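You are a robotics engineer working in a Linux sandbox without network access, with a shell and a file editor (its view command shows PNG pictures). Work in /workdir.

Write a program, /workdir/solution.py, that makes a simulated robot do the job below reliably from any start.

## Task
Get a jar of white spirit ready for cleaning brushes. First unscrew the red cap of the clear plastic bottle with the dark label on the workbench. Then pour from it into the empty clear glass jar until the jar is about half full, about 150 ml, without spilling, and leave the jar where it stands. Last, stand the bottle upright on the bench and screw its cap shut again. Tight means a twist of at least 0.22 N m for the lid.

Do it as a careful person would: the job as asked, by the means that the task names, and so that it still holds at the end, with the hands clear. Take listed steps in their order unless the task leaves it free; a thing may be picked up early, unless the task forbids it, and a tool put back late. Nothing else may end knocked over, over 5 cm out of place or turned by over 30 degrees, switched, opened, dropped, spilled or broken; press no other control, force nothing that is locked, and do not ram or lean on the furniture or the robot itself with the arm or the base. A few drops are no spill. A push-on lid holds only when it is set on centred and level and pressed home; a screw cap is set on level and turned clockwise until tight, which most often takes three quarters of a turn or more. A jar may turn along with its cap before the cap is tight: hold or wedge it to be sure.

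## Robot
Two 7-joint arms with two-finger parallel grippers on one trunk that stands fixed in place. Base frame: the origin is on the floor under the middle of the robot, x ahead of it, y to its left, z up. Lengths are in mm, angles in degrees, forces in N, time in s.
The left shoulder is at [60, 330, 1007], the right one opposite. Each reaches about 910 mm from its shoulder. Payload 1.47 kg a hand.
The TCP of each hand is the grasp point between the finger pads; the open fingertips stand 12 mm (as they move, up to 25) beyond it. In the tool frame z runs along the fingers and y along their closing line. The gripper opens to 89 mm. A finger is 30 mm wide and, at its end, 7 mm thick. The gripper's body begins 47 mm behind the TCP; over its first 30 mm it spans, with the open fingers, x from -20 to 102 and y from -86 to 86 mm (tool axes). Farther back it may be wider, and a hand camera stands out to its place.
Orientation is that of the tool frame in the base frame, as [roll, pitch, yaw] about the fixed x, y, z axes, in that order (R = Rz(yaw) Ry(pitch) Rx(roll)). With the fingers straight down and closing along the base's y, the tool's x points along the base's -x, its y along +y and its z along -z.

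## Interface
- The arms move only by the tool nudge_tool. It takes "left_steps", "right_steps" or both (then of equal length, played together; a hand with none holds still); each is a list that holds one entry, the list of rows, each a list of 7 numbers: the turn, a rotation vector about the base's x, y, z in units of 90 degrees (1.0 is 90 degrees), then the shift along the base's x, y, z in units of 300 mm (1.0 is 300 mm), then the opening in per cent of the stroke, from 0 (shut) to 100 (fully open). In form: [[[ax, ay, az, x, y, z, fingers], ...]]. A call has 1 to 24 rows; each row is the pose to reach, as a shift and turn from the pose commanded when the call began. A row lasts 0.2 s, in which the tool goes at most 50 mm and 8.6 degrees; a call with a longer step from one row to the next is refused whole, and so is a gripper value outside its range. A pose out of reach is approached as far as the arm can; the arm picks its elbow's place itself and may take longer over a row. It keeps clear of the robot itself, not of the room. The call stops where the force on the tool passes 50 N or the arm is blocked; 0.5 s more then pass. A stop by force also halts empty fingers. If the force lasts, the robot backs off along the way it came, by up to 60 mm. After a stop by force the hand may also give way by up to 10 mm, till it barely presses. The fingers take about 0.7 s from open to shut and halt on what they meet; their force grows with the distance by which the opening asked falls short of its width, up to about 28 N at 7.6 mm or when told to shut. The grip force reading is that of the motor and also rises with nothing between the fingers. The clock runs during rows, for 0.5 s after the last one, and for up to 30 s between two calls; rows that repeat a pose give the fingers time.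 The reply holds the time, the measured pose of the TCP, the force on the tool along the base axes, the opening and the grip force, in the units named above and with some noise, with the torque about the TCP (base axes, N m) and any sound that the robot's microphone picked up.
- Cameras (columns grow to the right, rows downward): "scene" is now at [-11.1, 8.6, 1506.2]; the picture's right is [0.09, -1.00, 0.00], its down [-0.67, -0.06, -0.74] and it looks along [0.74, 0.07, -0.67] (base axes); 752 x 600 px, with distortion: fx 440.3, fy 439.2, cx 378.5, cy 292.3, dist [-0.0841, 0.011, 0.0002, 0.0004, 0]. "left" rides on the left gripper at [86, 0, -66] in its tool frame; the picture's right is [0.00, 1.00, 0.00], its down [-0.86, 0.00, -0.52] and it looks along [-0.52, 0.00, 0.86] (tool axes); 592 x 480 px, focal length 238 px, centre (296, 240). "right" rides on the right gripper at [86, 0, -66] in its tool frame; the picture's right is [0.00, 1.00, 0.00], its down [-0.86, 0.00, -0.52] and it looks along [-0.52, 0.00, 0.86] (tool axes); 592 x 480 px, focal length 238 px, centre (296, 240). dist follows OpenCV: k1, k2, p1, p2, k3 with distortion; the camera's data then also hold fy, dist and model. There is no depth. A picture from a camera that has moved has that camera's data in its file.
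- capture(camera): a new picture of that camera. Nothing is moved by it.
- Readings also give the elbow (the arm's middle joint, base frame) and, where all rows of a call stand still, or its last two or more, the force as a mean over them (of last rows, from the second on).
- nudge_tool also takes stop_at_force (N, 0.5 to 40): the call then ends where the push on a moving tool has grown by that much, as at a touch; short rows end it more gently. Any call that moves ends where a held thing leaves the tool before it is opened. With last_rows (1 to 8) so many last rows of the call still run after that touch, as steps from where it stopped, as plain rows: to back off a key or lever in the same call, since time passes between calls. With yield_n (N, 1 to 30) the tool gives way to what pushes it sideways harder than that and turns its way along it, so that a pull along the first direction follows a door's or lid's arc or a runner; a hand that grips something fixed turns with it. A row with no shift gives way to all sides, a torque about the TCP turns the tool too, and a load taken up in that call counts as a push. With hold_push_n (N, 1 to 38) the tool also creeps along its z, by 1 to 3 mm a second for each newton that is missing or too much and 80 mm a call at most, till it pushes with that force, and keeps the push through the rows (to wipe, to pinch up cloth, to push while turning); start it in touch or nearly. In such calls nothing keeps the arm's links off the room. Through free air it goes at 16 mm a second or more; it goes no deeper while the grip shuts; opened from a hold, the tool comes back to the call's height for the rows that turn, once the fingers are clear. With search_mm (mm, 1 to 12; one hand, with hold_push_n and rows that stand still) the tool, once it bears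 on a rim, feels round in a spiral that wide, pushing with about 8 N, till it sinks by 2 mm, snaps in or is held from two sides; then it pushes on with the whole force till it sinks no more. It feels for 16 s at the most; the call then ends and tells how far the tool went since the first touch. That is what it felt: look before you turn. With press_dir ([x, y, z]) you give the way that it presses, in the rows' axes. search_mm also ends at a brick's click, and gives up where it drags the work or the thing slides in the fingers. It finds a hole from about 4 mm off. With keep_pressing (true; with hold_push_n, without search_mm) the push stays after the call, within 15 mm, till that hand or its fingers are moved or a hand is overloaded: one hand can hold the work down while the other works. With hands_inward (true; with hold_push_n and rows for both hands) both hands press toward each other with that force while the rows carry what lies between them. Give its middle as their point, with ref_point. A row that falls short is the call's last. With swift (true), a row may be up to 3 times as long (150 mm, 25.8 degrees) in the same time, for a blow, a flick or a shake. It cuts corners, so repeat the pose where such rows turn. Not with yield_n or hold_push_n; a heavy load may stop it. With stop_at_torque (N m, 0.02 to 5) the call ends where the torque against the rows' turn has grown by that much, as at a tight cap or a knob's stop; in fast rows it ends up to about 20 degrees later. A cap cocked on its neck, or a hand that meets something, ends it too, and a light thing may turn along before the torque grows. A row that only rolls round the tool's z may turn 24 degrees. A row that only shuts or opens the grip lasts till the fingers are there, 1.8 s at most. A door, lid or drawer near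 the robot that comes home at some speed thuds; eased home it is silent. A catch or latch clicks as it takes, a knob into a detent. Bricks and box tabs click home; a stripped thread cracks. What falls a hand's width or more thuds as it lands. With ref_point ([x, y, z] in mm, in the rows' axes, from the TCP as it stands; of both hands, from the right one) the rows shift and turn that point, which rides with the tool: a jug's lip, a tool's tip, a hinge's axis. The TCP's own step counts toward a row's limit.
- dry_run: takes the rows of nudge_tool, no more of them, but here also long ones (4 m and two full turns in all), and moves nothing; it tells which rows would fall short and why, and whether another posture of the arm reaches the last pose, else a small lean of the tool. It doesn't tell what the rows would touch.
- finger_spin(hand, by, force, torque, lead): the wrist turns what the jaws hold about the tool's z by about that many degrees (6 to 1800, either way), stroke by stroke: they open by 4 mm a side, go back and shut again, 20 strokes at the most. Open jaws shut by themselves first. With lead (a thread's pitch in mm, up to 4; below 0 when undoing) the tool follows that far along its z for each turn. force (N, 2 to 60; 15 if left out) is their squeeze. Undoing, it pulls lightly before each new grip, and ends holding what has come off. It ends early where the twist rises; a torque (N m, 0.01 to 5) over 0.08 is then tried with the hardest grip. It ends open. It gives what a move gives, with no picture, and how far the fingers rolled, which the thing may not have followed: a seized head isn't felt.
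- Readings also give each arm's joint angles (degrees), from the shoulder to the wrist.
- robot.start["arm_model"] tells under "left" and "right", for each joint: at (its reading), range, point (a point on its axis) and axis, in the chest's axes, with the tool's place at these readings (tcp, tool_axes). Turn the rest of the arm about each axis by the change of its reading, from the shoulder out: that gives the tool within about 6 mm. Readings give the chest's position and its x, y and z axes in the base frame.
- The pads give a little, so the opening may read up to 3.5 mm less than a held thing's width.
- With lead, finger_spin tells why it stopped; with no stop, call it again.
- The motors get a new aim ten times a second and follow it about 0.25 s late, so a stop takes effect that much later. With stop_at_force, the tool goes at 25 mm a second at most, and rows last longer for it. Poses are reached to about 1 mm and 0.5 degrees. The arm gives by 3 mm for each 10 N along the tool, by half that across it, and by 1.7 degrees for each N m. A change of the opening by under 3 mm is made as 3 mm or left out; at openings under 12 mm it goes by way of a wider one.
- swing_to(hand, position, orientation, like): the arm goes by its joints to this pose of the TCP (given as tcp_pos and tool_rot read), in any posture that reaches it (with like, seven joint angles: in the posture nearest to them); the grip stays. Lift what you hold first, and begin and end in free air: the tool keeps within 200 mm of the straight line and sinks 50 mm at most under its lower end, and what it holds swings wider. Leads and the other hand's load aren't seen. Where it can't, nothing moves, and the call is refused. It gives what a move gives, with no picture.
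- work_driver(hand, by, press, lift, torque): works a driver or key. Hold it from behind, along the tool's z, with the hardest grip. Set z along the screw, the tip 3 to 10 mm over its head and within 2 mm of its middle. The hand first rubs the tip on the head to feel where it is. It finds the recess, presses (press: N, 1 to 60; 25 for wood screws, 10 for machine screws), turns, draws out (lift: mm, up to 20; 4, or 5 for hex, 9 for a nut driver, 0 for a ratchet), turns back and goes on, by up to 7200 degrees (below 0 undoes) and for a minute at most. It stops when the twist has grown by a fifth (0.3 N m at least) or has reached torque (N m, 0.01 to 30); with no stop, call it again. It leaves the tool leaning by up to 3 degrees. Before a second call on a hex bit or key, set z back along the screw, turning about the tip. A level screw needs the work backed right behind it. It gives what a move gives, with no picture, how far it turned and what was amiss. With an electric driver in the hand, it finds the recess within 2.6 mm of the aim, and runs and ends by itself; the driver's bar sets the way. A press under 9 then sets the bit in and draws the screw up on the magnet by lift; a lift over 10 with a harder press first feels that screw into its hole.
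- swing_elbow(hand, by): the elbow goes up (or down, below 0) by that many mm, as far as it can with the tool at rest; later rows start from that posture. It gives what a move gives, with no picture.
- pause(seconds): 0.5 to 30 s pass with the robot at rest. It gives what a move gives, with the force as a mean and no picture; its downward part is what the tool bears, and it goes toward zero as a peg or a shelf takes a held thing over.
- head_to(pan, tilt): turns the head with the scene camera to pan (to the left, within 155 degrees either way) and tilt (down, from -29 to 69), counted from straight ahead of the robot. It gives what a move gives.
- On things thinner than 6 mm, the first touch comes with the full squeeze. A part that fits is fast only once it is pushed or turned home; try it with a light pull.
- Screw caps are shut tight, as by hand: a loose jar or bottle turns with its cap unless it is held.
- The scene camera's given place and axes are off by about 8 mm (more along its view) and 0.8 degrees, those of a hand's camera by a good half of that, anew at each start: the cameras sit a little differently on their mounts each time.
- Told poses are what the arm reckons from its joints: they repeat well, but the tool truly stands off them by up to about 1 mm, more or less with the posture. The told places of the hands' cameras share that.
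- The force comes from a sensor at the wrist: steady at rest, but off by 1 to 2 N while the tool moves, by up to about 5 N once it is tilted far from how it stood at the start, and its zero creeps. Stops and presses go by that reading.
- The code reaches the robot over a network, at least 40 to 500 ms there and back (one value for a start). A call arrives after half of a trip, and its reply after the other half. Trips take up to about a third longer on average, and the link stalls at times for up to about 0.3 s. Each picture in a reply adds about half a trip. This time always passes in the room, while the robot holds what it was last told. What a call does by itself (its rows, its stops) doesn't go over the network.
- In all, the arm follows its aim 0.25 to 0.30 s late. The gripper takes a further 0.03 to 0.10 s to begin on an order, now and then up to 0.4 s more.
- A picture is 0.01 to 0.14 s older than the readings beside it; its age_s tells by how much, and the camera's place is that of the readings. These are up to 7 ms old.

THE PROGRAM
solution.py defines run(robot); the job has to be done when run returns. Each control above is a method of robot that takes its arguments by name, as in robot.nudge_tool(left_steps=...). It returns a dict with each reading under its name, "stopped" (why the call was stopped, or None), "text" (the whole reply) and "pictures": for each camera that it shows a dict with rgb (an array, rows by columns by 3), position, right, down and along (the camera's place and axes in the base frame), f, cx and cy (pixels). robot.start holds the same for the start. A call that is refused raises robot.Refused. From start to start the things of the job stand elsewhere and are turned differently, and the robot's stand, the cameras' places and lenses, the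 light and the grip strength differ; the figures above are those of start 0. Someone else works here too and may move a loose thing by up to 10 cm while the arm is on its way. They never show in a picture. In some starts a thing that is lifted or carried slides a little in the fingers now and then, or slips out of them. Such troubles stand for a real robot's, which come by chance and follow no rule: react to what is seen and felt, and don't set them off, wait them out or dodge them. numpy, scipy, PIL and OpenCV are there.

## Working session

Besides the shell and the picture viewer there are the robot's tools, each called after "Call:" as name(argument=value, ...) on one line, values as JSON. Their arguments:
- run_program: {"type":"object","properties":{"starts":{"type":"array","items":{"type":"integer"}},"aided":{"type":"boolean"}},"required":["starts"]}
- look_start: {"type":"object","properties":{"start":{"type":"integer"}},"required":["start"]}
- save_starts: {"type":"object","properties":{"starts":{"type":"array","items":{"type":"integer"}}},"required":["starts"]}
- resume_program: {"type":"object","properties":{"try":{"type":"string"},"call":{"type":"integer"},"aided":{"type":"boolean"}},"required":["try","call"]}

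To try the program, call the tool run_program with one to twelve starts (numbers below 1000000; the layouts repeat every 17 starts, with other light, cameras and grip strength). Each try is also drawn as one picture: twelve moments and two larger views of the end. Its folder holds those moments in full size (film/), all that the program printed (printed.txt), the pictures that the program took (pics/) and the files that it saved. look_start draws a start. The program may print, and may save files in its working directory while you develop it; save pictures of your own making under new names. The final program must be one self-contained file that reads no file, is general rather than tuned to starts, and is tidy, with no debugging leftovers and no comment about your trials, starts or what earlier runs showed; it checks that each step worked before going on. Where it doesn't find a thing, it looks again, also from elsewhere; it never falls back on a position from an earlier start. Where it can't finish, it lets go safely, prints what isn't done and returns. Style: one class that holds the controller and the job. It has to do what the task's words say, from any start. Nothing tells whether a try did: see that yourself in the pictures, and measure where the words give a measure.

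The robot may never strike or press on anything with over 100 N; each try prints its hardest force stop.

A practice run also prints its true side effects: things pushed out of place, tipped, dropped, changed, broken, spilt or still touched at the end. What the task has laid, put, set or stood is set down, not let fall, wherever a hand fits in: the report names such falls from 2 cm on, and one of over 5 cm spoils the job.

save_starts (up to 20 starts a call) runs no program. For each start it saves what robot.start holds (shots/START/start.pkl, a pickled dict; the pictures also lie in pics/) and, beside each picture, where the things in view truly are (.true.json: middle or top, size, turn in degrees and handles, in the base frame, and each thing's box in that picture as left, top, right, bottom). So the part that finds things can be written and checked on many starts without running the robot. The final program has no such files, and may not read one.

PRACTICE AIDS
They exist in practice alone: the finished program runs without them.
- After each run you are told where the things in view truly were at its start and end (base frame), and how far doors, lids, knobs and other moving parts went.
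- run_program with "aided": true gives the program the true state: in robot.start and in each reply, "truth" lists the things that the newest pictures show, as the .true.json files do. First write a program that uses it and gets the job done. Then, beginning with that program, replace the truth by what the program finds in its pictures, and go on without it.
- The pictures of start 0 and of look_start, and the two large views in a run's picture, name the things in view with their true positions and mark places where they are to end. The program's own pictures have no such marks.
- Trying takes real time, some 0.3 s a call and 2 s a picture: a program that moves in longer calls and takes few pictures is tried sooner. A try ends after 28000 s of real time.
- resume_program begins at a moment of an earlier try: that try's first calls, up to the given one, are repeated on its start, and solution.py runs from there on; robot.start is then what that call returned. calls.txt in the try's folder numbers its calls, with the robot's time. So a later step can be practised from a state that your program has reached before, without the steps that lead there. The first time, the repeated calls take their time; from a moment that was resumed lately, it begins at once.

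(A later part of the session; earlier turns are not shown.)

```bash
cd /workdir; cat dev/p_see.py
```

```text
    # ------------------------------------------------------------------ cameras

    def view_of(self, camera, picture):
        """A picture with its camera's place and axes, corrected for the way it sits on its mount."""
        axes = np.array([picture["right"], picture["down"], picture["along"]], float)
        shift, twist = self.mounts.get(camera, (np.zeros(3), np.eye(3)))
        return dict(picture, camera=camera, position=picture["position"] + shift @ axes, axes=twist @ axes)

    def look(self, camera):
        return self.view_of(camera, self.call("capture", camera=camera)["pictures"][camera])

    @staticmethod
    def project(view, points):
        local = (points - view["position"]) @ view["axes"].T
        flat = local[..., :2] / np.maximum(local[..., 2:], 1.0)
        if view.get("dist") is not None:
            square = np.minimum((flat ** 2).sum(-1, keepdims=True), 3.0)
            flat = flat * (1 + view["dist"][0] * square + view["dist"][1] * square ** 2)
        return flat * [view["f"], view.get("fy", view["f"])] + [view["cx"] - 0.5, view["cy"] - 0.5]

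    def sample(self, view, image, points):
        """The image's values at a two-dimensional array of points; zero outside the picture."""
        pixels = self.project(view, points).astype(np.float32)
        return cv2.remap(image, pixels[..., 0], pixels[..., 1], cv2.INTER_LINEAR)

    def calibrate(self, hand, picture):
        """Find how a hand's camera sits on its mount from the outline of the open fingers."""
        told = self.view_of(None, picture)
        tcp, tool = self.pose(hand)
        points, ahead = [], []
        for side in (1, -1):
            for first, last, count in FINGER_EDGES:
                piece = np.linspace(first, last, count) * [1, side, 1]
                points.append(piece)
                ahead.append(piece + 0.01 * side * (piece[-1] - piece[0]))
        points, ahead = (tcp + np.vstack(p) @ tool.T for p in (points, ahead))
        along = self.project(told, ahead) - self.project(told, points)
        outward = along[:, ::-1] * [-1, 1] / np.linalg.norm(along, axis=1, keepdims=True)
        red = cv2.GaussianBlur(picture["rgb"][..., 0].astype(np.float32), (0, 0), 0.7)

        def value(pixels):
            return map_coordinates(red, [pixels[..., 1], pixels[..., 0]], order=1, mode="nearest")

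        def outline(mount):
            twist = Rotation.from_rotvec(mount[3:], degrees=True).as_matrix()
            return self.project(dict(told, axes=twist @ told["axes"]), points - mount[:3] @ told["axes"])

        steps = np.arange(-18, 18.1, 1.5)
        shifts = np.stack(np.meshgrid(steps, steps, steps), -1).reshape(-1, 3)
        pixels = self.project(told, points - (shifts @ told["axes"])[:, None])
        outer, inner = value(pixels + 2.5 * outward), value(pixels - 2.5 * outward)
        mount = np.r_[shifts[((outer - inner) / (outer + inner + 20)).mean(1).argmax()], 0, 0, 0]
        offsets = np.arange(-4, 4.01, 0.25)
        for _ in range(2):
            pixels = outline(mount)
            profile = value(pixels[:, None] + offsets[:, None] * outward[:, None])
            slope = np.maximum(np.gradient(profile, axis=1), 0) ** 2 + 1e-6
            edge = pixels + (slope @ offsets / slope.sum(1))[:, None] * outward
            clear = profile[:, -1] > 1.5 * profile[:, 0] + 25
            fit = least_squares(lambda m: np.r_[((outline(m) - edge) * outward).sum(1)[clear], 2 * m[3:]],
                                mount, loss="soft_l1", f_scale=0.5)
            mount = fit.x
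        if clear.mean() > 0.7 and np.median(np.abs(fit.fun)) < 0.6:
            self.mounts[hand] = mount[:3], Rotation.from_rotvec(mount[3:], degrees=True).as_matrix()

    # ------------------------------------------------------------------ finding the bottle

    @staticmethod
    def redness(view):
        """How strongly red each pixel is; zero away from pure reds."""
        red, green, blue = cv2.split(cv2.GaussianBlur(view["rgb"].astype(np.float32), (0, 0), 0.6))
        pure = (red > 1.9 * green + 10) & (green < 2.4 * blue + 12)
        return np.maximum(red - 1.3 * green, 0) * cv2.dilate(pure.astype(np.uint8), np.ones((5, 5), np.uint8))

    @staticmethod
    def woodiness(view):
        red, green, blue = cv2.split(cv2.medianBlur(view["rgb"], 3).astype(np.float32))
        wood = (red > 70) & (green > 0.6 * red) & (green < 1.05 * red) & (blue < 0.55 * red)
        return wood.astype(np.float32)

    @staticmethod
    def extents(pixels):
        """How far a set of pixels reaches in each of 16 directions."""
        return (pixels @ circle(16)[:, :2].T).max(0)

    def red_patches(self, view):
        """The extents of all red patches, each with its edge where the red has faded by half."""
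        red, around = self.redness(view), np.ones((5, 5), np.uint8)
        mask = (red > np.maximum(0.5 * cv2.dilate(red, around), 10)).astype(np.uint8)
        count, labels = cv2.connectedComponents(cv2.dilate(mask, around))
        pixels, labels = np.argwhere(mask)[:, ::-1], labels[mask > 0]
        return [self.extents(pixels[labels == label]) + 0.9 for label in range(1, count) if (labels == label).sum() >= 40]

    def fit_outline(self, sightings, outline, guess, slack, axes=None):
        """Place a round red thing so that it fits the patches in (view, extents) sightings.

        The guess of its foot may be off by slack along each of the axes, the first of which is the
        thing's own; without them it stands upright. Gives the foot and the misfit.
        """
        axes = facing(0, 0) if axes is None else axes
        rim = circle(32)[:, :2] @ axes[:, 1:].T
        shape = np.vstack([height * axes[:, 0] + radius * rim for height, radius in outline])
        compass = circle(16)[:, :2]

        def misfits(x):
            parts = []
            for (view, patch), (bloat, *aim) in zip(sightings, x[3:].reshape(-1, 3)):
                loose = (5.0 if view["camera"] == "scene" else 1.5) * (len(sightings) > 1)
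                pixels = np.clip(self.project(view, guess + axes @ x[:3] + shape), -0.9, view["rgb"].shape[1::-1])
                parts.append(self.extents(pixels) + 0.5 * bloat + loose * compass @ aim - patch)
            return np.concatenate(parts)

        x = np.zeros(3 + 3 * len(sightings))
        for loss in ("linear", "soft_l1"):
            x = least_squares(lambda x: np.r_[misfits(x), x[:3] / slack, x[3:]], x, loss=loss, f_scale=0.7).x
        size = np.mean([patch[0] + patch[8] for _, patch in sightings])
        return guess + axes @ x[:3], np.sqrt(np.mean(misfits(x) ** 2)) / (0.5 + 0.015 * size)

    def spot_red(self, view, outline, guess, slack, axes=None):
        """The foot of a round red thing within twice the slack of a guess, and its sighting; or two Nones."""
        best, least = (None, None), 1.5
        for patch in self.red_patches(view):
            foot, misfit = self.fit_outline([(view, patch)], outline, guess, np.array(slack), axes)
            if misfit < least and np.linalg.norm(foot - guess) < 2 * max(slack):
                best, least = (foot, (view, patch)), misfit
        return best

    def shows_label(self, view, foot):
        """Whether something other than bare bench stands where the bottle's label would be."""
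        points = foot + np.linspace(50, 120, 15)[None, :, None] * UP
        return self.sample(view, self.woodiness(view), points).mean() < 0.4

    def search_bottle(self, views):
        """The foot of a capped bottle that at least two of the views agree on, or None."""
        found = []
        for view in views:
            for patch in self.red_patches(view):
                ray = np.r_[((patch[0] - patch[8]) / 2 - view["cx"]) / view["f"],
                            ((patch[4] - patch[12]) / 2 - view["cy"]) / view["f"], 1] @ view["axes"]
                cap = view["position"] + ray * view["f"] * CAP_WIDTH / (patch[:8] + patch[8:]).min()
                foot, misfit = self.fit_outline([(view, patch)], CAPPED_OUTLINE, cap - 232 * UP, 300)
                if misfit < 1.5 and self.shows_label(view, foot):
                    found.append((view, patch, foot, misfit))
        best, best_score = None, 1.0
        for _, _, foot, _ in found:
            near = {id(v): (v, p) for v, p, f, _ in sorted(found, key=lambda s: -s[3])
                    if np.linalg.norm(f - foot) < 0.2 * np.linalg.norm(f - v["position"])}
            foot, misfit = self.fit_outline(list(near.values()), CAPPED_OUTLINE, foot, 300)
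            if misfit < 1.5 and len(near) - misfit / 2 > best_score and span(foot) < 1100:
                best, best_score = foot, len(near) - misfit / 2
        return best

    def spot_neck(self, view, reach):
        """The open bottle's foot from its seal ring as seen from above, near where it stood, or None."""
        red = np.minimum(self.redness(view), 50)
        red[cv2.dilate(cv2.erode(red, np.ones((13, 13))), np.ones((25, 25))) > 10] = 0  # broad red is the cap
        step, height = 0.25 if reach < 30 else 1.0, RING_OUTLINE[:, 0].mean()
        grid = self.level_grid(self.bottle, reach + 25, reach + 25, step, height)
        off = span(self.level_grid((0, 0), 24, 24, step, 0)) - RING_OUTLINE[0, 1]
        line, beside = np.exp(-(off / 1.2) ** 2), np.exp(-((np.abs(off) - 5) / 1.2) ** 2)
        scores = cv2.filter2D(self.sample(view, red, grid), -1, line / line.sum() - beside / beside.sum())
        scores[span(grid - self.bottle) > reach] = 0
        if scores.max() < 8:
            return None
        weights = np.maximum(scores - 0.7 * scores.max(), 0) * (span(grid - grid.reshape(-1, 3)[scores.argmax()]) < 4)
        return np.average(grid.reshape(-1, 3), 0, weights.ravel()) - height * UP

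    # ------------------------------------------------------------------ finding the jar and the bench

    def level_grid(self, middle, half_x, half_y, step, height):
        x, y = np.meshgrid(np.arange(-half_x, half_x + 0.1, step), np.arange(-half_y, half_y + 0.1, step))
        return np.stack([x + middle[0], y + middle[1], np.full_like(x, self.bench + height)], -1)

    def rim_scores(self, view, grid):
        """How clearly a thin dark ring of the rim's size shows on bare bench round each grid point."""
        step = grid[0, 1, 0] - grid[0, 0, 0]
        grey = view["rgb"][..., :2].mean(-1, dtype=np.float32)
        light = cv2.GaussianBlur(np.log(self.sample(view, grey, grid) + 10), (0, 0), 1.5 / step)
        wood = self.sample(view, self.woodiness(view), grid)

        def at(image, offset):
            shift = np.array([[1, 0, -offset[0] / step], [0, 1, -offset[1] / step]])
            return cv2.warpAffine(image, shift, image.shape[::-1])

        lines = []
        for way in circle(24):
            inner, outer = (RIM_RADIUS - 7) * way, (RIM_RADIUS + 7) * way
            dip = np.minimum(at(light, inner), at(light, outer)) - at(light, RIM_RADIUS * way)
            lines.append(np.tanh(np.maximum(dip, 0) / 0.15) * at(wood, inner) * at(wood, outer))
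        return np.mean(lines, axis=0)

    def spot_jar(self, view, near, reach):
        """The jar's foot within reach of a point and how clearly it shows, from one view."""
        grid = self.level_grid(near, reach + 42, reach + 42, 1.0, RIM_HEIGHT)
        scores = cv2.GaussianBlur(self.rim_scores(view, grid), (0, 0), 1.0)[42:-42, 42:-42]
        return grid[42:-42, 42:-42].reshape(-1, 3)[scores.argmax()] - RIM_HEIGHT * UP, scores.max()

    def track_jar(self, view):
        """Follow the jar to where this view shows it, if it does."""
        foot, score = self.spot_jar(view, self.jar, 130)
        seen = score > (0.25 if span(foot - self.jar) < 15 else 0.33)
        if seen:
            self.jar = foot
        return seen

    def aim_scene_camera(self, view):
        """Turn the head's camera on its mount so that it sees the jar where a hand's camera does."""
        foot, score = self.spot_jar(view, self.jar, 70)
        if score > 0.33:
            seen, true = (view["axes"] @ (p + RIM_HEIGHT * UP - view["position"]) for p in (foot, self.jar))
            self.mounts["scene"] = np.zeros(3), Rotation.align_vectors([seen], [true])[0].as_matrix()

    def search_jar(self, views):
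        """The jar's foot anywhere within the arms' reach, or None."""
        grid = self.level_grid((720, 0), 380, 760, 2.0, RIM_HEIGHT)
        votes = np.zeros(grid.shape[:2], np.float32)
        for view in views:
            width = 45 if view["camera"] == "scene" else 11
            votes += cv2.dilate(np.maximum(self.rim_scores(view, grid) - 0.1, 0), np.ones((width, width), np.uint8))
        near = grid.reshape(-1, 3)[cv2.blur(votes, (9, 9)).argmax()]
        foot, score = max((self.spot_jar(view, near, 25) for view in views if view["camera"] != "scene"),
                          key=lambda spot: spot[1])
        return foot if score > 0.33 else None

    def seen_amount(self, view):
        """The millilitres in the jar, from the grey oval of the liquid's surface, or None."""
        light = np.log(cv2.GaussianBlur(view["rgb"][..., 0].astype(np.float32), (0, 0), 0.6) + 10)
        levels = np.arange(JAR_FLOOR + 8, 80, 0.5)
        middles = self.jar + levels[:, None, None] * UP
        inner, outer = (self.sample(view, light, middles + (JAR_INNER_RADIUS + gap) * circle(48)) for gap in (-2.5, 2.5))
        contrast = np.clip(outer - inner, -0.1, 0.2).mean(1)
        if contrast.max() < 0.08:
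            return None
        top = contrast > 0.8 * contrast.max()
        return (np.average(levels[top], weights=contrast[top]) - JAR_FLOOR) * np.pi * JAR_INNER_RADIUS ** 2 / 1000

    def map_bench(self, views):
        """Work out how far each point lies from the bench's edge and from other things on it."""
        grid = self.level_grid((700, -50), 350, 550, 5.0, 0)
        wood = np.max([cv2.blur(self.sample(view, self.woodiness(view), grid), (5, 5)) for view in views], axis=0)
        bare = (wood > 0.5) | (span(grid - self.bottle) < 45) | (span(grid - self.jar) < 45)
        room = 5.0 * cv2.distanceTransform(np.pad(bare, 1).astype(np.uint8), cv2.DIST_L2, 5)[1:-1, 1:-1]
        self.spots, self.room = grid[::2, ::2].reshape(-1, 3), room[::2, ::2].ravel()
```

```bash
cd /workdir; cat dev/p_job.py; cat dev/p_log.py
```

```text
    # ------------------------------------------------------------------ getting hold of the bottle

    def survey(self, views):
        """Find the bottle, the jar and the bare bench, looking from more places while one is missing."""
        for lookout in [None] + LOOKOUTS:
            if lookout:
                self.swing("right", *lookout[0])
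                self.call("head_to", pan=lookout[1][0], tilt=lookout[1][1])
            views = views + [self.look("right"), self.look("scene")]
            bottle = self.search_bottle(views)
            if bottle is not None:
                self.bottle, self.bench = bottle, bottle[2]
                self.jar = self.search_jar(views)
                if self.jar is not None:
                    if "scene" not in self.mounts:
                        self.aim_scene_camera(next(view for view in views if view["camera"] == "scene"))
                    return self.map_bench(views)
        raise RuntimeError("the bottle and the jar were not both found")

    def look_around(self):
        """Set the cameras right, bring the arms into their working postures and survey the bench."""
        pictures = self.state["pictures"]
        for hand in HANDS:
            self.calibrate(hand, pictures[hand])
        views = [self.view_of(camera, picture) for camera, picture in pictures.items()]
        for hand in HANDS:
            position, tool = self.aims[hand]
            self.move(hand, (np.array([position[0], READY[hand][0][1], 1230]), tool))
        for hand in HANDS:
            self.swing(hand, *READY[hand])
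            if hand not in self.mounts:
                self.calibrate(hand, self.call("capture", camera=hand)["pictures"][hand])
        self.survey(views)

    def check_bottle(self, hand, height_slack=0.3):
        """Look for the capped bottle near where it stood. Gives the sighting and how far it has moved."""
        view = self.look(hand)
        self.track_jar(view)
        foot, sighting = self.spot_red(view, CAPPED_OUTLINE, self.bottle, (height_slack, 100, 100))
        if foot is None:
            raise RuntimeError("the bottle is not where it was")
        moved, self.bottle, self.bench = span(foot - self.bottle), foot, foot[2]
        return sighting, moved

    def workroom(self, feet):
        """For places of the bottle: the margin by which both hands can work there, and the left's azimuth."""
        left, right = (span(feet - self.shoulders[hand]) for hand in HANDS)
        reach = np.min([left - 690, 838 - left, right - 400, 622 - right], axis=0)
        swerves = np.array([0, -6, 6, -12, 12])
        azimuths = bearing(feet - self.shoulders["left"])[:, None] + swerves
        lane = passing_distance(feet[:, None], feet[:, None] - 420 * heading(azimuths), self.jar) - 150
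        best = (np.minimum(lane, 25) - 0.1 * np.abs(swerves)).argmax(1)
        each = np.arange(len(feet))
        return np.minimum(reach, lane[each, best]), azimuths[each, best]

    def choose_station(self):
        """The nearest bare place where both hands can work on the bottle."""
        margins = np.minimum(self.workroom(self.spots)[0], self.room - 50)
        if margins.max() < 0:
            raise RuntimeError("there is no free place on the bench that both hands reach")
        best = (span(self.spots - self.bottle) - 100 * np.minimum(margins, 22)).argmin()
        return np.r_[self.spots[best, :2], self.bench]

    def way_round_jar(self, hand, reach, station):
        """A point by which the bottle can be carried low over bare bench to the station."""
        corners = self.spots[(self.room > 50) & (span(self.spots - self.shoulders[hand]) < reach)]
        gaps = np.minimum(*(passing_distance(end, corners, self.jar) for end in (self.bottle, station)))
        lengths = span(corners - self.bottle) + span(corners - station) + 0.05 * span(corners - station)
        wanted = min(BOTTLE_RADIUS + JAR_RADIUS + 45, span(self.bottle - self.jar) - 1)
        return np.r_[corners[(lengths + 100 * np.maximum(wanted - gaps, 0)).argmin(), :2], self.bench]

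    def fetch_bottle(self):
        """Carry the bottle by its cap, just over the bench, to where both hands can work on it."""
        hand = "right" if span(self.bottle - self.shoulders["right"]) < 885 else "left"
        reach = max(span(self.bottle - self.shoulders[hand]) + 15, 700 if hand == "right" else 850)
        pitch = np.interp(reach, (700, 850, 900), (55, 35, 20))

        def at(foot, back=0.0, lift=0.0):
            tool = facing(bearing(foot - self.shoulders[hand]), pitch)
            return foot + (CAP_GRIP + lift) * UP - back * tool[:, 2], tool

        self.openings[hand] = 100.0
        self.travel(hand, at(self.bottle, back=130), 290)
        if self.check_bottle(hand, 8)[1] > 25:
            return
        self.move(hand, at(self.bottle, back=55))
        if self.check_bottle(hand, 3)[1] > 12:
            return self.move(hand, self.shifted(hand, 70 * UP))
        self.move(hand, at(self.bottle), speed=100)
        self.grip(hand, 0.0)
        if not self.holds(hand, CAP_WIDTH):
            raise RuntimeError("the fingers missed the cap")
        self.track_jar(self.look("scene"))
        station = self.choose_station()
        corner = self.way_round_jar(hand, reach, station)
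        self.lifted = True
        self.move(hand, at(self.bottle, lift=18), speed=60)
        self.move(hand, at(corner, lift=18), at(station, lift=18), speed=130, turning=20)
        self.set_down(hand, 18)
        self.bottle, self.lifted = station, False
        self.grip(hand, 100.0)
        self.move(hand, at(station, back=50, lift=50))
        if hand == "left":
            self.swing(hand, *READY[hand])

    def over_bottle(self, height):
        """The right hand's pose straight above its grip on the cap."""
        return self.bottle + (CAP_GRIP + height) * UP, facing(bearing(self.bottle - self.shoulders["right"]), 90)

    def at_body(self, back=0.0, lift=0.0):
        """The left hand's pose level with its grip on the bottle's body."""
        return self.bottle + (BODY_GRIP + lift) * UP - back * heading(self.azimuth), facing(self.azimuth, 0)

    def grip_body(self):
        """Take the capped bottle's body with the left hand, unless it turns out to stand elsewhere."""
        self.travel("right", self.over_bottle(70), 310)
        from_above, moved = self.check_bottle("right", 3)
        margins, azimuths = self.workroom(self.bottle[None])
        if moved > 30 or margins[0] < 0:
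            return
        self.azimuth = azimuths[0]
        self.move("left", self.at_body(back=150, lift=130), self.at_body(back=110))
        from_beside, moved = self.check_bottle("left", 5)
        if moved < 15:
            self.bottle = self.fit_outline([from_above, from_beside], CAPPED_OUTLINE, self.bottle, 50)[0]
            self.bench = self.jar[2] = self.bottle[2]
            self.move("left", self.at_body(back=55), speed=150)
            if self.check_bottle("right")[1] < 8:
                self.move("left", self.at_body(), speed=90)
                self.empty_force = self.load()
                self.grip("left", 0.0)
                if not self.holds("left", 2 * BOTTLE_RADIUS):
                    raise RuntimeError("the fingers missed the bottle")
                return
        self.withdraw("left")

    def take_bottle(self):
        """Get the bottle into the left hand at a place where the right hand reaches its cap from above."""
        for _ in range(8):
            try:
                if self.workroom(self.bottle[None])[0][0] < 0:
                    self.fetch_bottle()
                else:
                    self.grip_body()
            except RuntimeError as trouble:
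                print(f"Looking again, as {trouble}.")
                for hand in HANDS[::-1]:
                    self.withdraw(hand)
                self.survey([])
            if self.holds("left", 2 * BOTTLE_RADIUS):
                return
        raise RuntimeError("the bottle could not be taken")

    def withdraw(self, hand):
        """Let go, back out and return to the waiting pose."""
        if self.lifted and self.state[f"{hand}_grip_width"] > 20 and self.openings[hand] == 0:
            self.set_down(hand, 0)
            self.lifted = False
        self.grip(hand, max(self.openings[hand], 100.0 if hand == "left" else CAP_OPENING))
        position, tool = self.aims[hand]
        if position[2] < self.bench + 290:
            self.move(hand, (position - 70 * tool[:, 2], tool), speed=150)
        self.openings[hand] = 100.0
        self.travel(hand, (np.array(READY[hand][0], float), facing(*READY[hand][1:])), 310)

    # ------------------------------------------------------------------ the cap

    def cap_offset(self, view):
        """Where the held cap sits in the right tool's frame."""
        position, tool = self.pose("right")
        axes = tool[:, ::-1] * [-1, 1, 1]
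        foot, _ = self.spot_red(view, CAP_OUTLINE, position - CAP_GRIP * axes[:, 0], (8, 1, 8), axes)
        return None if foot is None else (foot + CAP_GRIP * axes[:, 0] - position) @ tool

    def grip_cap(self):
        """Come down on the cap with the right hand, centred by its own camera, and shut the fingers."""
        self.openings["right"] = CAP_OPENING
        self.move("right", self.over_bottle(35))
        self.check_bottle("right")
        self.move("right", self.over_bottle(25), self.over_bottle(0), speed=80)
        self.grip("right", 0.0)
        if not self.holds("right", CAP_WIDTH):
            raise RuntimeError("the fingers missed the cap")

    def spin_cap(self, by, **options):
        reply = self.call("finger_spin", hand="right", by=by, lead=float(np.sign(by) * THREAD_LEAD), **options)
        self.aims["right"] = self.pose("right")
        if self.state["right_finger_force"] < 5:
            self.openings["right"] = CAP_OPENING
        return reply

    def uncap(self):
        """Unscrew the cap, lift it off and note the way back onto the neck."""
        self.grip_cap()
        for _ in range(3):
            if "come off" in (self.spin_cap(-720, force=40)["stopped"] or ""):
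                break
        else:
            raise RuntimeError("the cap does not come off")
        self.capped = False
        seated, tool = self.aims["right"]
        if self.move("right", self.shifted("right", 12 * UP), speed=25, stop_at_force=8):
            raise RuntimeError("the cap still hangs on its thread")
        self.move("right", (seated + 45 * UP, tool), speed=100)
        view = self.look("right")
        neck, self.cap_in_hand = self.spot_neck(view, 12), self.cap_offset(view)
        if neck is None or not self.holds("right", CAP_WIDTH):
            raise RuntimeError("the open neck and the cap in the hand are not both seen")
        self.cap_way = seated - neck, tool

    def seat_cap(self):
        """Set the held cap on the neck, feeling for the way in if it lands on the lip."""
        offset, tool = self.cap_way
        for reach in (120, 12):
            self.travel("right", (self.bottle + offset + 45 * UP, tool), 300)
            view = self.look("right")
            neck = self.spot_neck(view, reach)
            if neck is None:
                raise RuntimeError("the bottle's neck is not seen")
            moved, self.bottle = span(neck - self.bottle), neck
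            if moved < 5:
                break
        self.bottle, in_hand = self.spot_neck(view, 12), self.cap_offset(view)
        slide = np.zeros(3) if in_hand is None or self.cap_in_hand is None else in_hand - self.cap_in_hand
        seated = self.bottle + offset - tool @ slide
        self.move("right", (seated + 25 * UP, tool), (seated + 15 * UP, tool), speed=80)
        self.move("right", (seated - 6 * UP, tool), speed=10, stop_at_force=3)
        if self.aims["right"][0][2] > seated[2] + 4:
            self.move("right", wait=0.6, hold_push_n=8, search_mm=4)

    def recap(self):
        """Put the cap back on the neck and screw it tight."""
        self.seat_cap()
        self.capped = True
        self.grip("right", CAP_OPENING)
        self.move("right", self.over_bottle(8), speed=60)
        self.look("right")
        for _ in range(3):
            if "twist" in (self.spin_cap(720, force=30, torque=TIGHT_TORQUE)["stopped"] or ""):
                break
        else:
            raise RuntimeError("the cap does not tighten")
        self.openings["right"] = CAP_OPENING
        self.move("right", self.shifted("right", 35 * UP), speed=100)
        self.look("right")

    # ------------------------------------------------------------------ pouring

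    @staticmethod
    def spilling_tilt(amount):
        """The tilt at which so many millilitres just reach the bottle's lip."""
        tilts, heights = np.arange(30.0, 100.0), np.arange(2.5, BOTTLE_HEIGHT)
        radii = np.interp(heights, *BOTTLE_INSIDE.T)
        surface = BOTTLE_INSIDE[-1, 1] - (BOTTLE_HEIGHT - heights) / np.tan(np.radians(tilts))[:, None]
        chord = np.clip(surface / radii, -1, 1)
        held = (radii ** 2 * (np.arccos(chord) - chord * np.sqrt(1 - chord ** 2))).sum(1) / 1000
        return np.interp(amount, held[::-1], tilts[::-1])

    def find_mouth(self):
        """See with the left camera how the bottle sits in the fingers."""
        position, tool = self.pose("left")
        guess = position + tool @ self.mouth - BOTTLE_HEIGHT * tool[:, 0]
        foot, _ = self.spot_red(self.look("left"), RING_OUTLINE, guess, (15, 2, 15), tool)
        if foot is not None:
            self.mouth = (foot + BOTTLE_HEIGHT * tool[:, 0] - position) @ tool

    def pour_pose(self, tilt):
        """The left hand's pose with the bottle rolled to its right by tilt and the lip on its way to the jar."""
        azimuth, slant = self.pour_way
        roll, onward = turn(heading(azimuth), tilt), heading(azimuth - 90)
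        tool = roll @ facing(azimuth - slant, 0)
        rise, short = (np.interp(tilt, LIP_PATH[:, 0], LIP_PATH[:, column]) for column in (1, 2))
        lip = self.jar + (JAR_HEIGHT + rise) * UP - short * onward
        return lip - tool @ self.mouth - LIP_RADIUS * roll @ onward, tool

    def plan_pour(self):
        """Choose a way of pouring that the left arm can follow to the end."""
        line = self.jar - self.shoulders["left"]
        square = bearing(line) + np.degrees(np.arcsin(135 / span(line)))
        for swerve, slant in ((0, 22), (-15, 22), (15, 30), (0, 10), (-30, 15), (25, 35)):
            self.pour_way = square + swerve, slant
            if self.reaches("left", *map(self.pour_pose, (0, 20, 40, 60, 75, 90, 100))):
                return
        raise RuntimeError("the jar is out of the left hand's reach")

    def tilt_to(self, tilt, turning=25.0, wait=0.0):
        tilts = np.linspace(self.tilt, tilt, 2 + int(abs(tilt - self.tilt) / 4.9))[1:]
        self.tilt = tilt
        self.move("left", *map(self.pour_pose, tilts), speed=150, turning=turning, wait=wait)

    def watch_pose(self, swerve):
        """The right hand's pose for looking at the jar from close by, on the side away from the bottle."""
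        azimuth = max(bearing(self.jar - self.shoulders["right"]), self.pour_way[0] + 50) + swerve
        return self.jar - 185 * heading(azimuth) + (JAR_HEIGHT + 65) * UP, facing(azimuth, 32)

    def park_right(self):
        """Take the right hand out of the left's way between the bottle's place and the jar."""
        position = np.array([self.bottle[0] - 60, min(self.bottle[1], self.jar[1]) - 240, self.bench + 330])
        self.travel("right", (position, facing(15, 55)), 300)

    def go_to_jar(self):
        """Bring the upright bottle beside the jar, and the right camera to where it sees the jar well."""
        self.track_jar(self.look("scene"))
        for swerve in (0, 0, 15, -12):
            planned = self.jar
            self.plan_pour()
            self.move("left", self.pour_pose(0), speed=200, turning=25)
            self.travel("right", self.watch_pose(swerve), 200)
            view = self.look("right")
            if not self.track_jar(view):
                found = self.search_jar([view, self.look("scene")])
                self.jar = self.jar if found is None else found
            elif span(self.jar - planned) < 30:
                return
            self.park_right()
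        raise RuntimeError("the jar is not seen")

    def fill(self, onset):
        """Tilt on in small steps while watching the level, and tilt back as it comes to the mark."""
        self.tilt_to(onset - 1, turning=12)
        before, first_load = self.amount, self.load()
        history = [(self.state["time"], self.amount)]
        wait, step = 0.0, 1.5
        while self.tilt < 112 and len(history) < 70:
            self.tilt_to(self.tilt + step)
            weighed = before + (first_load + self.state["left_contact_force"][2]) / NEWTONS_PER_ML
            view = self.look("right")
            seen = self.seen_amount(view)
            self.amount = max(self.amount, weighed - 30 if seen is None else seen)
            history.append((self.state["time"], self.amount))
            then, earlier = history[max(len(history) - 3, 0)]
            flow, cycle = (self.amount - earlier) / (history[-1][0] - then), history[-1][0] - history[-2][0]
            wait = (TARGET_ML - self.amount) / max(flow, 0.1) - 0.6 * cycle
            if wait < cycle:
                break
            wanted = np.clip((TARGET_ML - self.amount) / 4, 7, 14)
            step = np.clip(0.45 * cycle * (2 - flow / wanted * 1.3), 0, 1.5) if flow < 1.3 * wanted else 0.0
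        last = self.tilt
        self.tilt_to(last - 14, wait=float(np.clip(wait, 0, 2.5)))
        weighed = before + (first_load - self.load()) / NEWTONS_PER_ML
        seen = self.seen_amount(self.look("right"))
        self.amount = weighed if seen is None else seen
        return last

    def pour(self):
        """Lift the bottle, pour until the jar holds the amount, and bring the bottle upright again."""
        self.park_right()
        self.mouth, self.lifted = np.array([BOTTLE_HEIGHT - BODY_GRIP, 0, 0]), True
        self.move("left", self.at_body(lift=JAR_HEIGHT + 40), speed=120)
        onset = self.spilling_tilt((self.load() - self.empty_force - BOTTLE_NEWTONS) / NEWTONS_PER_ML)
        self.go_to_jar()
        self.find_mouth()
        self.tilt_to(min(onset - 15, 60))
        self.find_mouth()
        self.track_jar(self.look("right"))
        for _ in range(3):
            onset = self.fill(onset) - 2
            if self.amount > TARGET_ML - TOLERANCE_ML:
                return
        raise RuntimeError(f"only about {self.amount:.0f} ml came out of the bottle")

    def stand_bottle(self):
        """Stand the open bottle on the bench, let it settle, and hold it again for the cap."""
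        if self.tilt:
            self.tilt_to(0)
        self.park_right()
        margins, azimuths = self.workroom(self.bottle[None])
        if margins[0] < -15:
            self.bottle = self.choose_station()
            self.azimuth = self.workroom(self.bottle[None])[1][0]
        self.move("left", self.at_body(lift=JAR_HEIGHT + 45), speed=200, turning=25)
        self.find_mouth()
        self.set_down("left", JAR_HEIGHT + 45 - (BOTTLE_HEIGHT - BODY_GRIP - self.mouth[0]))
        self.lifted = False
        self.grip("left", 100.0)
        self.move("left", self.at_body(), speed=60)
        self.find_mouth()
        self.bottle = self.bottle + self.mouth[2] * heading(self.azimuth)
        self.move("left", self.at_body(), speed=60)
        self.grip("left", 0.0)
        if not self.holds("left", 2 * BOTTLE_RADIUS):
            raise RuntimeError("the bottle is not between the fingers")

    # ------------------------------------------------------------------ the job

    def attempt(self, what, step):
        try:
            step()
        except (RuntimeError, self.robot.Refused) as trouble:
            print(f"Not done: {what}, as {trouble}.")
            return False
        return True

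    def work(self):
        if (self.attempt("finding the things", self.look_around) and self.attempt("taking the bottle", self.take_bottle)
                and self.attempt("unscrewing the cap", self.uncap)):
            self.attempt("pouring", self.pour)
            if self.attempt("standing the bottle", self.stand_bottle):
                self.attempt("closing the bottle", self.recap)
        for hand in HANDS[::-1]:
            self.attempt(f"clearing the {hand} hand", lambda: self.withdraw(hand))
        print(f"The jar holds about {self.amount:.0f} ml.")


def run(robot):
    warnings.filterwarnings("ignore", message="Gimbal lock")
    WhiteSpiritJob(robot).work()


# ---- development logging (not part of the final program)
import time as _time, pickle as _pickle
np.set_printoptions(precision=1, suppress=True, linewidth=250)
class Logged(WhiteSpiritJob):
    n = 0
    def call(self, name, **kw):
        t0 = _time.time(); before = self.state.get("time", 0); self.n += 1
        try: r = super().call(name, **kw)
        except Exception as e:
            self.n -= 1; print("REFUSED", name, e); raise
        hand = kw.get("hand") or next((h for h in HANDS if f"{h}_steps" in kw), "left" if name == "pause" else None)
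        s = self.state; line = f"#{self.n} [{_time.time()-t0:.0f}s] t={s['time']} {name} {hand or kw.get('camera','')}"
        if name == "dry_run": line += " " + r["text"][-300:].replace("\n", " | ")
        elif hand:
            line += f" p={s[hand+'_tcp_pos']} F={r.get(hand+'_mean force') or s[hand+'_contact_force']} w={s['left_grip_width']}/{s['right_grip_width']} q={np.round(s[hand+'_joint angles']).astype(int).tolist()}"
            extra = {k: v for k, v in r.items() if not k.startswith(("left_", "right_", "chest", "head", "stopped")) and k not in ("text", "pictures", "truth", "time") and "joints allow" not in k}
            if r["stopped"]: line += " STOP: " + r["stopped"].split("; the commanded")[0]
            if extra: line += f" {extra}"
        if r.get("truth") and name == "capture":
            line += " TRUE " + " ".join(f"{t['name'][-6:].strip()}={[int(v) for v in t['centre']]}/{t['tilt']}" for t in r["truth"])
        print(line, flush=True); return r
def _trace(name, show):
    def f(self, *a, **k):
        r = getattr(WhiteSpiritJob, name)(self, *a, **k); print("   ", name, show(self, r), flush=True); return r
    setattr(Logged, name, f)
_trace("survey", lambda s, r: (s.bottle, s.jar, list(s.mounts)))
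_trace("check_bottle", lambda s, r: (s.bottle, round(float(r[1]), 1)))
_trace("grip_body", lambda s, r: (s.bottle, s.azimuth))
_trace("track_jar", lambda s, r: (bool(r), s.jar))
_trace("find_mouth", lambda s, r: s.mouth)
_trace("plan_pour", lambda s, r: s.pour_way)
for _n in ("choose_station", "way_round_jar", "spot_neck", "cap_offset"): _trace(_n, lambda s, r: r)
_trace("seen_amount", lambda s, r: (r if r is None else round(float(r), 1), "tilt", round(float(s.tilt), 1)))
_trace("fill", lambda s, r: (round(float(s.amount), 1), r))
def run(robot):
    warnings.filterwarnings("ignore", message="Gimbal lock")
    print("real start", _time.strftime("%H:%M:%S")); job = Logged(robot)
    exec(DEV_MAIN)
    print("real end", _time.strftime("%H:%M:%S"), " " * 1500)
```

```bash
cd /workdir; cut -c1-330 runs/009_start16/printed.txt
```

```text
real start 13:10:33
#1 [3s] t=2.7 nudge_tool left p=[315.7, 400.7, 1228.9] F=[0.3, -0.3, -0.3] w=88.7/88.7 q=[45, -41, -29, 99, -20, 116, -166]
#2 [1s] t=3.7 nudge_tool right p=[326.1, -279.9, 1229.9] F=[0.1, 0.6, -0.9] w=88.7/88.7 q=[67, -38, -28, 99, -18, 115, -143]
#3 [7s] t=9.2 swing_to left p=[679.8, 399.8, 1189.7] F=[0.3, 0.0, 0.1] w=88.7/88.7 q=[54, 48, -97, 120, -33, -64, 73]
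#4 [7s] t=13.4 swing_to right p=[519.2, -280.3, 1190.3] F=[0.7, -0.1, -0.2] w=88.7/88.7 q=[-105, 52, 135, 122, -47, 61, 20]
#5 [1s] t=13.4 capture right TRUE bottle=[655, -219, 901]/0 sh jar=[621, -13, 834]/0 lid=[655, -219, 1015]/0
#6 [2s] t=13.4 capture scene TRUE bottle=[655, -219, 901]/0 sh jar=[621, -13, 834]/0 lid=[655, -219, 1015]/0
    survey (array([ 655.5, -219.1,  776.5]), array([621. , -11. , 776.5]), ['left', 'right', 'scene'])
#7 [4s] t=17.9 nudge_tool right p=[656.6, -218.8, 1091.6] F=[-0.2, -0.1, -0.3] w=88.7/88.7 q=[-19, 43, 64, 52, -39, 102, 16]
#8 [1s] t=17.9 capture right TRUE bottle=[655, -219, 901]/0 sh jar=[621, -13, 834]/0 lid=[655, -219, 1015]/0
    track_jar (True, array([621. , -13. , 776.5]))
    check_bottle (array([ 654.6, -220.8,  778.8]), 1.9)
#9 [6s] t=22.5 nudge_tool left p=[560.3, -164.1, 909.4] F=[0.0, -0.2, 0.0] w=88.7/88.7 q=[104, 98, -78, 113, 21, -42, 78]
#10 [2s] t=22.5 capture left TRUE bottle=[655, -219, 901]/0 sh jar=[621, -13, 834]/0 lid=[655, -219, 1015]/0
    track_jar (False, array([621. , -13. , 776.5]))
    check_bottle (array([ 657.8, -218.6,  779.3]), 3.9)
#11 [2s] t=23.9 nudge_tool left p=[610.1, -190.6, 910.2] F=[0.0, -0.2, 0.3] w=88.7/88.7 q=[94, 98, -80, 98, 21, -38, 76]
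#12 [1s] t=23.9 capture right TRUE bottle=[655, -219, 901]/0 sh jar=[621, -13, 834]/0 lid=[655, -219, 1015]/0
    track_jar (True, array([623. , -15. , 779.7]))
    check_bottle (array([ 655.2, -220.3,  779.7]), 2.4)
#13 [2s] t=25.6 nudge_tool left p=[655.0, -219.9, 909.9] F=[0.3, 0.1, 0.1] w=88.7/88.7 q=[84, 100, -83, 82, 23, -31, 74]
#14 [1s] t=26.7 pause left p=[654.9, -219.7, 909.8] F=[0.25, -0.07, 0.08] w=88.7/88.7 q=[84, 100, -83, 82, 23, -31, 74]
#15 [2s] t=28.1 nudge_tool left p=[655.6, -219.9, 909.9] F=[0.16, -0.06, 0.18] w=74.8/88.7 q=[83, 100, -83, 81, 23, -31, 74]
    grip_body (array([ 655.2, -220.3,  779.7]), np.float64(-30.815069422104656))
#16 [3s] t=29.5 nudge_tool right p=[655.5, -220.0, 1058.8] F=[-0.1, -0.1, -0.6] w=74.8/52.9 q=[-25, 42, 65, 62, -38, 96, 18]
#17 [1s] t=29.5 capture right TRUE bottle=[655, -219, 901]/0 sh jar=[621, -13, 834]/0 lid=[655, -219, 1015]/0
    track_jar (True, array([622. , -15. , 779.7]))
    check_bottle (array([ 655.3, -220.8,  779.7]), 0.5)
#18 [3s] t=31.2 nudge_tool right p=[656.0, -220.3, 1024.4] F=[-0.1, -0.2, -0.6] w=74.8/52.9 q=[-29, 43, 67, 70, -38, 90, 20]
#19 [3s] t=32.6 nudge_tool right p=[655.9, -219.9, 1024.4] F=[0.17, 0.66, -0.14] w=74.8/34.3 q=[-29, 43, 67, 70, -38, 90, 20]
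#20 [56s] t=63.0 finger_spin right p=[654.1, -220.0, 1032.6] F=[-0.2, 0.2, -0.3] w=74.8/34.3 q=[-30, 46, 72, 67, -43, 94, -159] STOP: it has come off its thread and is still held {'fingers rolled': -361.0, 'strokes': 4}
#21 [4s] t=64.4 nudge_tool right p=[654.4, -219.6, 1045.1] F=[-0.3, -0.2, -0.7] w=74.8/34.3 q=[-28, 45, 72, 65, -43, 96, -160]
#22 [3s] t=65.4 nudge_tool right p=[654.4, -219.5, 1078.4] F=[-0.2, -0.4, -0.2] w=74.8/34.3 q=[-23, 45, 70, 56, -42, 102, -162]
#23 [1s] t=65.4 capture right TRUE bottle=[655, -219, 902]/0 sh jar=[621, -13, 834]/0 lid=[655, -219, 1069]/0
    spot_neck [ 652.6 -220.2  779.7]
    cap_offset [ 1.3  0.2 -0.6]
#24 [14s] t=71.3 nudge_tool right p=[598.4, -450.7, 1108.6] F=[0.5, -0.3, -0.6] w=74.8/34.0 q=[-128, 17, 116, 114, 4, 44, -40]
#25 [4s] t=72.3 nudge_tool right p=[595.6, -460.2, 1109.5] F=[0.6, 0.1, -0.3] w=74.8/34.0 q=[-133, 16, 120, 115, 5, 43, -34]
#26 [5s] t=74.3 nudge_tool left p=[656.0, -220.3, 1056.8] F=[0.2, 0.0, -3.5] w=74.8/34.0 q=[84, 76, -80, 85, 0, -31, 74]
#27 [2s] t=75.4 pause left p=[656.1, -220.7, 1058.0] F=[0.03, -0.04, -3.29] w=74.8/34.0 q=[84, 76, -80, 85, 0, -31, 73]
#28 [2s] t=75.4 capture scene TRUE bottle=[655, -220, 1050]/0 sh jar=[621, -13, 834]/0 lid=[601, -458, 1102]/35 pencil=[750, -670, 784]/0
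    track_jar (False, array([622. , -15. , 779.7]))
#29 [1s] t=75.4 dry_run left every row is in reach
    plan_pour (np.float64(-19.74029432520026), 22)
#30 [6s] t=78.3 nudge_tool left p=[671.9, 123.1, 1054.9] F=[-0.1, 0.3, -3.2] w=72.8/34.0 q=[55, 70, -81, 108, -17, -92, 76]
#31 [9s] t=82.2 nudge_tool right p=[463.5, -108.0, 953.0] F=[0.5, -0.4, -0.1] w=72.8/34.0 q=[-125, 10, 154, 166, 3, -35, -7]
#32 [2s] t=82.2 capture right TRUE bottle=[670, 126, 1045]/1 sh jar=[621, -13, 834]/0 lid=[470, -103, 948]/58
    track_jar (True, array([623. , -14. , 779.7]))
#33 [2s] t=82.2 capture left TRUE bottle=[670, 126, 1045]/1 sh jar=[621, -13, 834]/0 lid=[470, -103, 948]/58
    find_mouth [111.1  -2.6  -5.1]
#34 [8s] t=86.0 nudge_tool left p=[666.5, 95.4, 908.7] F=[0.0, 0.1, -3.3] w=72.8/34.0 q=[67, 98, -93, 115, -15, -81, 42]
#35 [1s] t=86.0 capture left TRUE bottle=[668, 105, 905]/59 sh jar=[621, -13, 834]/0 lid=[470, -103, 948]/58
    find_mouth [110.1  -2.2  -4.2]
#36 [1s] t=86.0 capture right TRUE bottle=[668, 105, 905]/59 sh jar=[621, -13, 834]/0 lid=[470, -103, 948]/58
    track_jar (True, array([622. , -14. , 779.7]))
#37 [16s] t=89.4 nudge_tool left p=[666.5, 98.5, 906.4] F=[-0.1, 0.1, -3.2] w=72.8/34.0 q=[74, 96, -95, 119, -23, -72, 22]
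#38 [13s] t=90.5 pause left p=[666.5, 98.7, 906.5] F=[0.08, -0.07, -3.17] w=72.8/34.0 q=[74, 96, -95, 119, -23, -72, 22]
#39 [9s] t=91.4 nudge_tool left p=[665.4, 97.6, 908.3] F=[0.3, 0.0, -3.0] w=72.8/34.0 q=[74, 96, -95, 119, -24, -71, 21]
#40 [3s] t=91.4 capture right TRUE bottle=[667, 109, 909]/86 sh jar=[621, -13, 834]/0 lid=[470, -103, 948]/58
    seen_amount (None, 'tilt', 86.2)
#41 [11s] t=92.3 nudge_tool left p=[665.8, 98.1, 909.4] F=[-0.1, -0.2, -3.3] w=72.8/34.0 q=[74, 96, -96, 119, -24, -71, 21]
#42 [3s] t=92.3 capture right TRUE bottle=[667, 109, 910]/87 sh jar=[621, -13, 834]/0 lid=[470, -103, 948]/58
    seen_amount (None, 'tilt', 87.1)
#43 [12s] t=93.3 nudge_tool left p=[665.7, 98.3, 910.9] F=[0.1, 0.0, -2.8] w=72.8/34.0 q=[74, 96, -96, 119, -24, -70, 20]
#44 [3s] t=93.3 capture right TRUE bottle=[667, 109, 912]/87 sh jar=[621, -13, 834]/0 lid=[470, -103, 948]/58
    seen_amount (37.0, 'tilt', 87.9)
#45 [11s] t=94.2 nudge_tool left p=[665.7, 98.4, 910.8] F=[0.04, 0.02, -2.96] w=72.8/34.0 q=[74, 96, -96, 119, -24, -70, 20]
#46 [3s] t=94.2 capture right TRUE bottle=[667, 109, 912]/87 sh jar=[621, -13, 834]/0 lid=[470, -103, 948]/58
    seen_amount (40.0, 'tilt', 87.9)
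#47 [11s] t=95.2 nudge_tool left p=[665.7, 98.4, 910.8] F=[0.04, 0.01, -2.91] w=72.8/34.0 q=[74, 96, -96, 119, -24, -70, 20]
#48 [4s] t=95.2 capture right TRUE bottle=[667, 109, 912]/87 sh jar=[621, -13, 834]/0 lid=[470, -103, 948]/58
    seen_amount (39.9, 'tilt', 87.9)
#49 [10s] t=96.2 nudge_tool left p=[665.9, 98.2, 911.3] F=[0.2, 0.2, -3.0] w=72.8/34.0 q=[75, 97, -96, 119, -25, -70, 20]
#50 [3s] t=96.2 capture right TRUE bottle=[668, 109, 912]/88 sh jar=[621, -13, 834]/0 lid=[470, -103, 948]/58
    seen_amount (44.7, 'tilt', 88.7)
#51 [11s] t=97.2 nudge_tool left p=[665.8, 98.4, 912.8] F=[0.1, 0.0, -2.8] w=72.8/34.0 q=[75, 97, -97, 119, -25, -70, 20]
#52 [3s] t=97.2 capture right TRUE bottle=[667, 109, 914]/89 sh jar=[621, -13, 834]/0 lid=[470, -103, 948]/58
    seen_amount (50.4, 'tilt', 89.5)
#53 [10s] t=98.1 nudge_tool left p=[666.0, 98.3, 913.5] F=[0.1, -0.2, -2.7] w=72.8/34.0 q=[75, 97, -97, 119, -25, -70, 20]
#54 [3s] t=98.1 capture right TRUE bottle=[667, 109, 915]/90 sh jar=[621, -13, 834]/0 lid=[470, -103, 948]/58
    seen_amount (71.1, 'tilt', 90.2)
#55 [10s] t=99.1 nudge_tool left p=[666.4, 98.2, 914.2] F=[0.2, -0.2, -2.5] w=72.8/34.0 q=[75, 97, -97, 119, -26, -70, 20]
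#56 [3s] t=99.1 capture right TRUE bottle=[668, 109, 916]/90 sh jar=[621, -13, 834]/0 lid=[470, -103, 948]/58
    seen_amount (87.7, 'tilt', 90.5)
#57 [9s] t=100.0 nudge_tool left p=[666.3, 98.2, 914.1] F=[0.08, 0.05, -2.49] w=72.8/34.0 q=[75, 97, -97, 119, -26, -70, 20]
#58 [3s] t=100.0 capture right TRUE bottle=[668, 109, 915]/90 sh jar=[621, -13, 834]/0 lid=[470, -103, 948]/58
    seen_amount (87.8, 'tilt', 90.5)
#59 [9s] t=101.0 nudge_tool left p=[666.5, 98.1, 915.8] F=[0.1, 0.2, -2.2] w=72.8/34.0 q=[75, 97, -97, 119, -26, -70, 19]
#60 [4s] t=101.0 capture right TRUE bottle=[668, 109, 917]/90 sh jar=[621, -13, 834]/0 lid=[470, -103, 948]/58
    seen_amount (117.8, 'tilt', 90.9)
#61 [9s] t=101.9 nudge_tool left p=[665.8, 98.3, 915.3] F=[0.15, 0.07, -2.15] w=72.8/34.0 q=[75, 97, -97, 119, -26, -70, 19]
#62 [3s] t=101.9 capture right TRUE bottle=[667, 109, 917]/90 sh jar=[621, -13, 834]/0 lid=[470, -103, 948]/58
    seen_amount (125.2, 'tilt', 90.9)
#63 [21s] t=104.1 nudge_tool left p=[665.5, 97.4, 896.2] F=[0.0, 0.0, -1.8] w=72.8/34.0 q=[72, 94, -91, 118, -21, -73, 24]
#64 [8s] t=105.2 pause left p=[665.5, 97.4, 896.2] F=[0.04, 0.1, -1.95] w=72.8/34.0 q=[72, 94, -91, 118, -21, -73, 24]
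#65 [2s] t=105.2 capture right TRUE bottle=[667, 108, 895]/77 sh jar=[621, -13, 834]/0 lid=[470, -103, 948]/58
    seen_amount (108.9, 'tilt', 76.9)
    fill (108.9, np.float64(90.94615500073238))
#66 [12s] t=107.2 nudge_tool left p=[665.7, 98.5, 910.7] F=[0.3, 0.2, -2.0] w=72.8/34.0 q=[74, 96, -96, 119, -25, -70, 20]
#67 [9s] t=108.3 pause left p=[665.7, 98.7, 910.5] F=[0.06, 0.05, -2.09] w=72.8/34.0 q=[74, 96, -96, 119, -25, -70, 20]
#68 [6s] t=109.2 nudge_tool left p=[665.9, 98.1, 913.1] F=[0.0, 0.1, -2.2] w=72.8/34.0 q=[75, 96, -96, 119, -25, -70, 19]
#69 [2s] t=109.2 capture right TRUE bottle=[667, 109, 914]/89 sh jar=[621, -13, 834]/0 lid=[470, -103, 948]/58
    seen_amount (108.2, 'tilt', 89.4)
#70 [8s] t=110.2 nudge_tool left p=[666.6, 98.1, 914.6] F=[0.0, -0.2, -1.5] w=72.8/34.0 q=[75, 96, -97, 119, -26, -70, 19]
#71 [3s] t=110.2 capture right TRUE bottle=[668, 109, 916]/90 sh jar=[621, -13, 834]/0 lid=[470, -103, 948]/58
    seen_amount (102.8, 'tilt', 90.3)
#72 [10s] t=111.2 nudge_tool left p=[665.4, 98.0, 916.0] F=[0.0, 0.0, -2.1] w=72.8/34.0 q=[75, 98, -98, 119, -26, -70, 20]
#73 [3s] t=111.2 capture right TRUE bottle=[667, 109, 917]/91 sh jar=[621, -13, 834]/0 lid=[470, -103, 948]/58
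    seen_amount (99.1, 'tilt', 91.2)
#74 [9s] t=112.1 nudge_tool left p=[665.3, 97.8, 917.4] F=[-0.1, -0.4, -2.0] w=72.8/34.0 q=[75, 98, -98, 119, -26, -69, 20]
#75 [4s] t=112.1 capture right TRUE bottle=[667, 109, 919]/92 sh jar=[621, -13, 834]/0 lid=[470, -103, 948]/58
    seen_amount (119.2, 'tilt', 92.1)
#76 [9s] t=113.3 nudge_tool left p=[665.4, 97.7, 917.9] F=[-0.1, -0.1, -2.1] w=72.8/34.0 q=[75, 98, -99, 119, -26, -69, 20]
#77 [4s] t=113.3 capture right TRUE bottle=[667, 108, 919]/92 sh jar=[621, -13, 834]/0 lid=[470, -103, 948]/58
    seen_amount (113.1, 'tilt', 92.5)
#78 [6s] t=114.3 nudge_tool left p=[665.8, 97.6, 920.0] F=[0.2, 0.1, -2.0] w=72.8/34.0 q=[76, 98, -99, 119, -27, -69, 20]
#79 [2s] t=114.3 capture right TRUE bottle=[667, 108, 922]/93 sh jar=[621, -13, 834]/0 lid=[470, -103, 948]/58
    seen_amount (131.6, 'tilt', 93.2)
#80 [6s] t=115.2 nudge_tool left p=[666.1, 97.7, 920.6] F=[-0.2, 0.2, -2.1] w=72.8/34.0 q=[76, 98, -99, 119, -28, -69, 19]
#81 [2s] t=115.2 capture right TRUE bottle=[667, 108, 923]/93 sh jar=[621, -13, 834]/0 lid=[470, -103, 948]/58
    seen_amount (153.9, 'tilt', 93.6)
#82 [11s] t=116.6 nudge_tool left p=[665.6, 97.8, 900.1] F=[0.0, 0.2, -1.6] w=72.8/34.0 q=[73, 94, -92, 118, -22, -72, 23]
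#83 [8s] t=117.7 pause left p=[665.8, 97.7, 900.0] F=[0.06, 0.07, -1.65] w=72.8/34.0 q=[73, 94, -92, 118, -22, -72, 23]
#84 [2s] t=117.7 capture right TRUE bottle=[667, 108, 899]/79 sh jar=[621, -13, 834]/0 lid=[470, -103, 948]/58
    seen_amount (142.8, 'tilt', 79.6)
    fill (142.8, np.float64(93.6280141678778))
#85 [30s] t=121.9 nudge_tool left p=[674.1, 120.2, 1058.1] F=[-0.1, 0.2, -1.8] w=72.8/34.0 q=[53, 61, -73, 109, -24, -88, 66]
#86 [15s] t=125.7 nudge_tool right p=[596.6, -460.8, 1110.5] F=[0.3, 0.2, -0.4] w=72.8/0.0 q=[-131, 17, 119, 114, 2, 43, -32] STOP: stopped in row 13 (right hand): the held thing left the tool {'heard': 'thud'}
Not done: standing the bottle, as the right hand's move ended early: stopped in row 13 (right hand): the held thing left the tool; the commanded pose is now the measured one.
#87 [4s] t=127.8 nudge_tool right p=[595.6, -460.6, 1110.5] F=[0.38, 0.23, -0.41] w=72.8/53.2 q=[-131, 18, 119, 115, 2, 43, -32] {'heard': 'thud, thud'}
#88 [5s] t=130.3 nudge_tool right p=[518.8, -279.0, 1190.1] F=[0.7, -0.1, -0.5] w=72.8/88.7 q=[-142, 34, 154, 125, -11, 47, -5]
#89 [3s] t=131.1 nudge_tool left p=[673.8, 119.8, 1058.1] F=[-0.1, 0.32, -1.62] w=72.8/88.7 q=[53, 61, -73, 109, -24, -88, 66]
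#90 [9s] t=135.1 nudge_tool left p=[673.6, 119.5, 1018.2] F=[0.2, 0.2, -1.5] w=72.8/88.7 q=[51, 64, -68, 109, -20, -90, 62]
Not done: clearing the left hand, as the bench was not felt under the hand's load.
The jar holds about 143 ml.
real end 13:20:13                                                                                                                                                                                                                                                                                                                         
```

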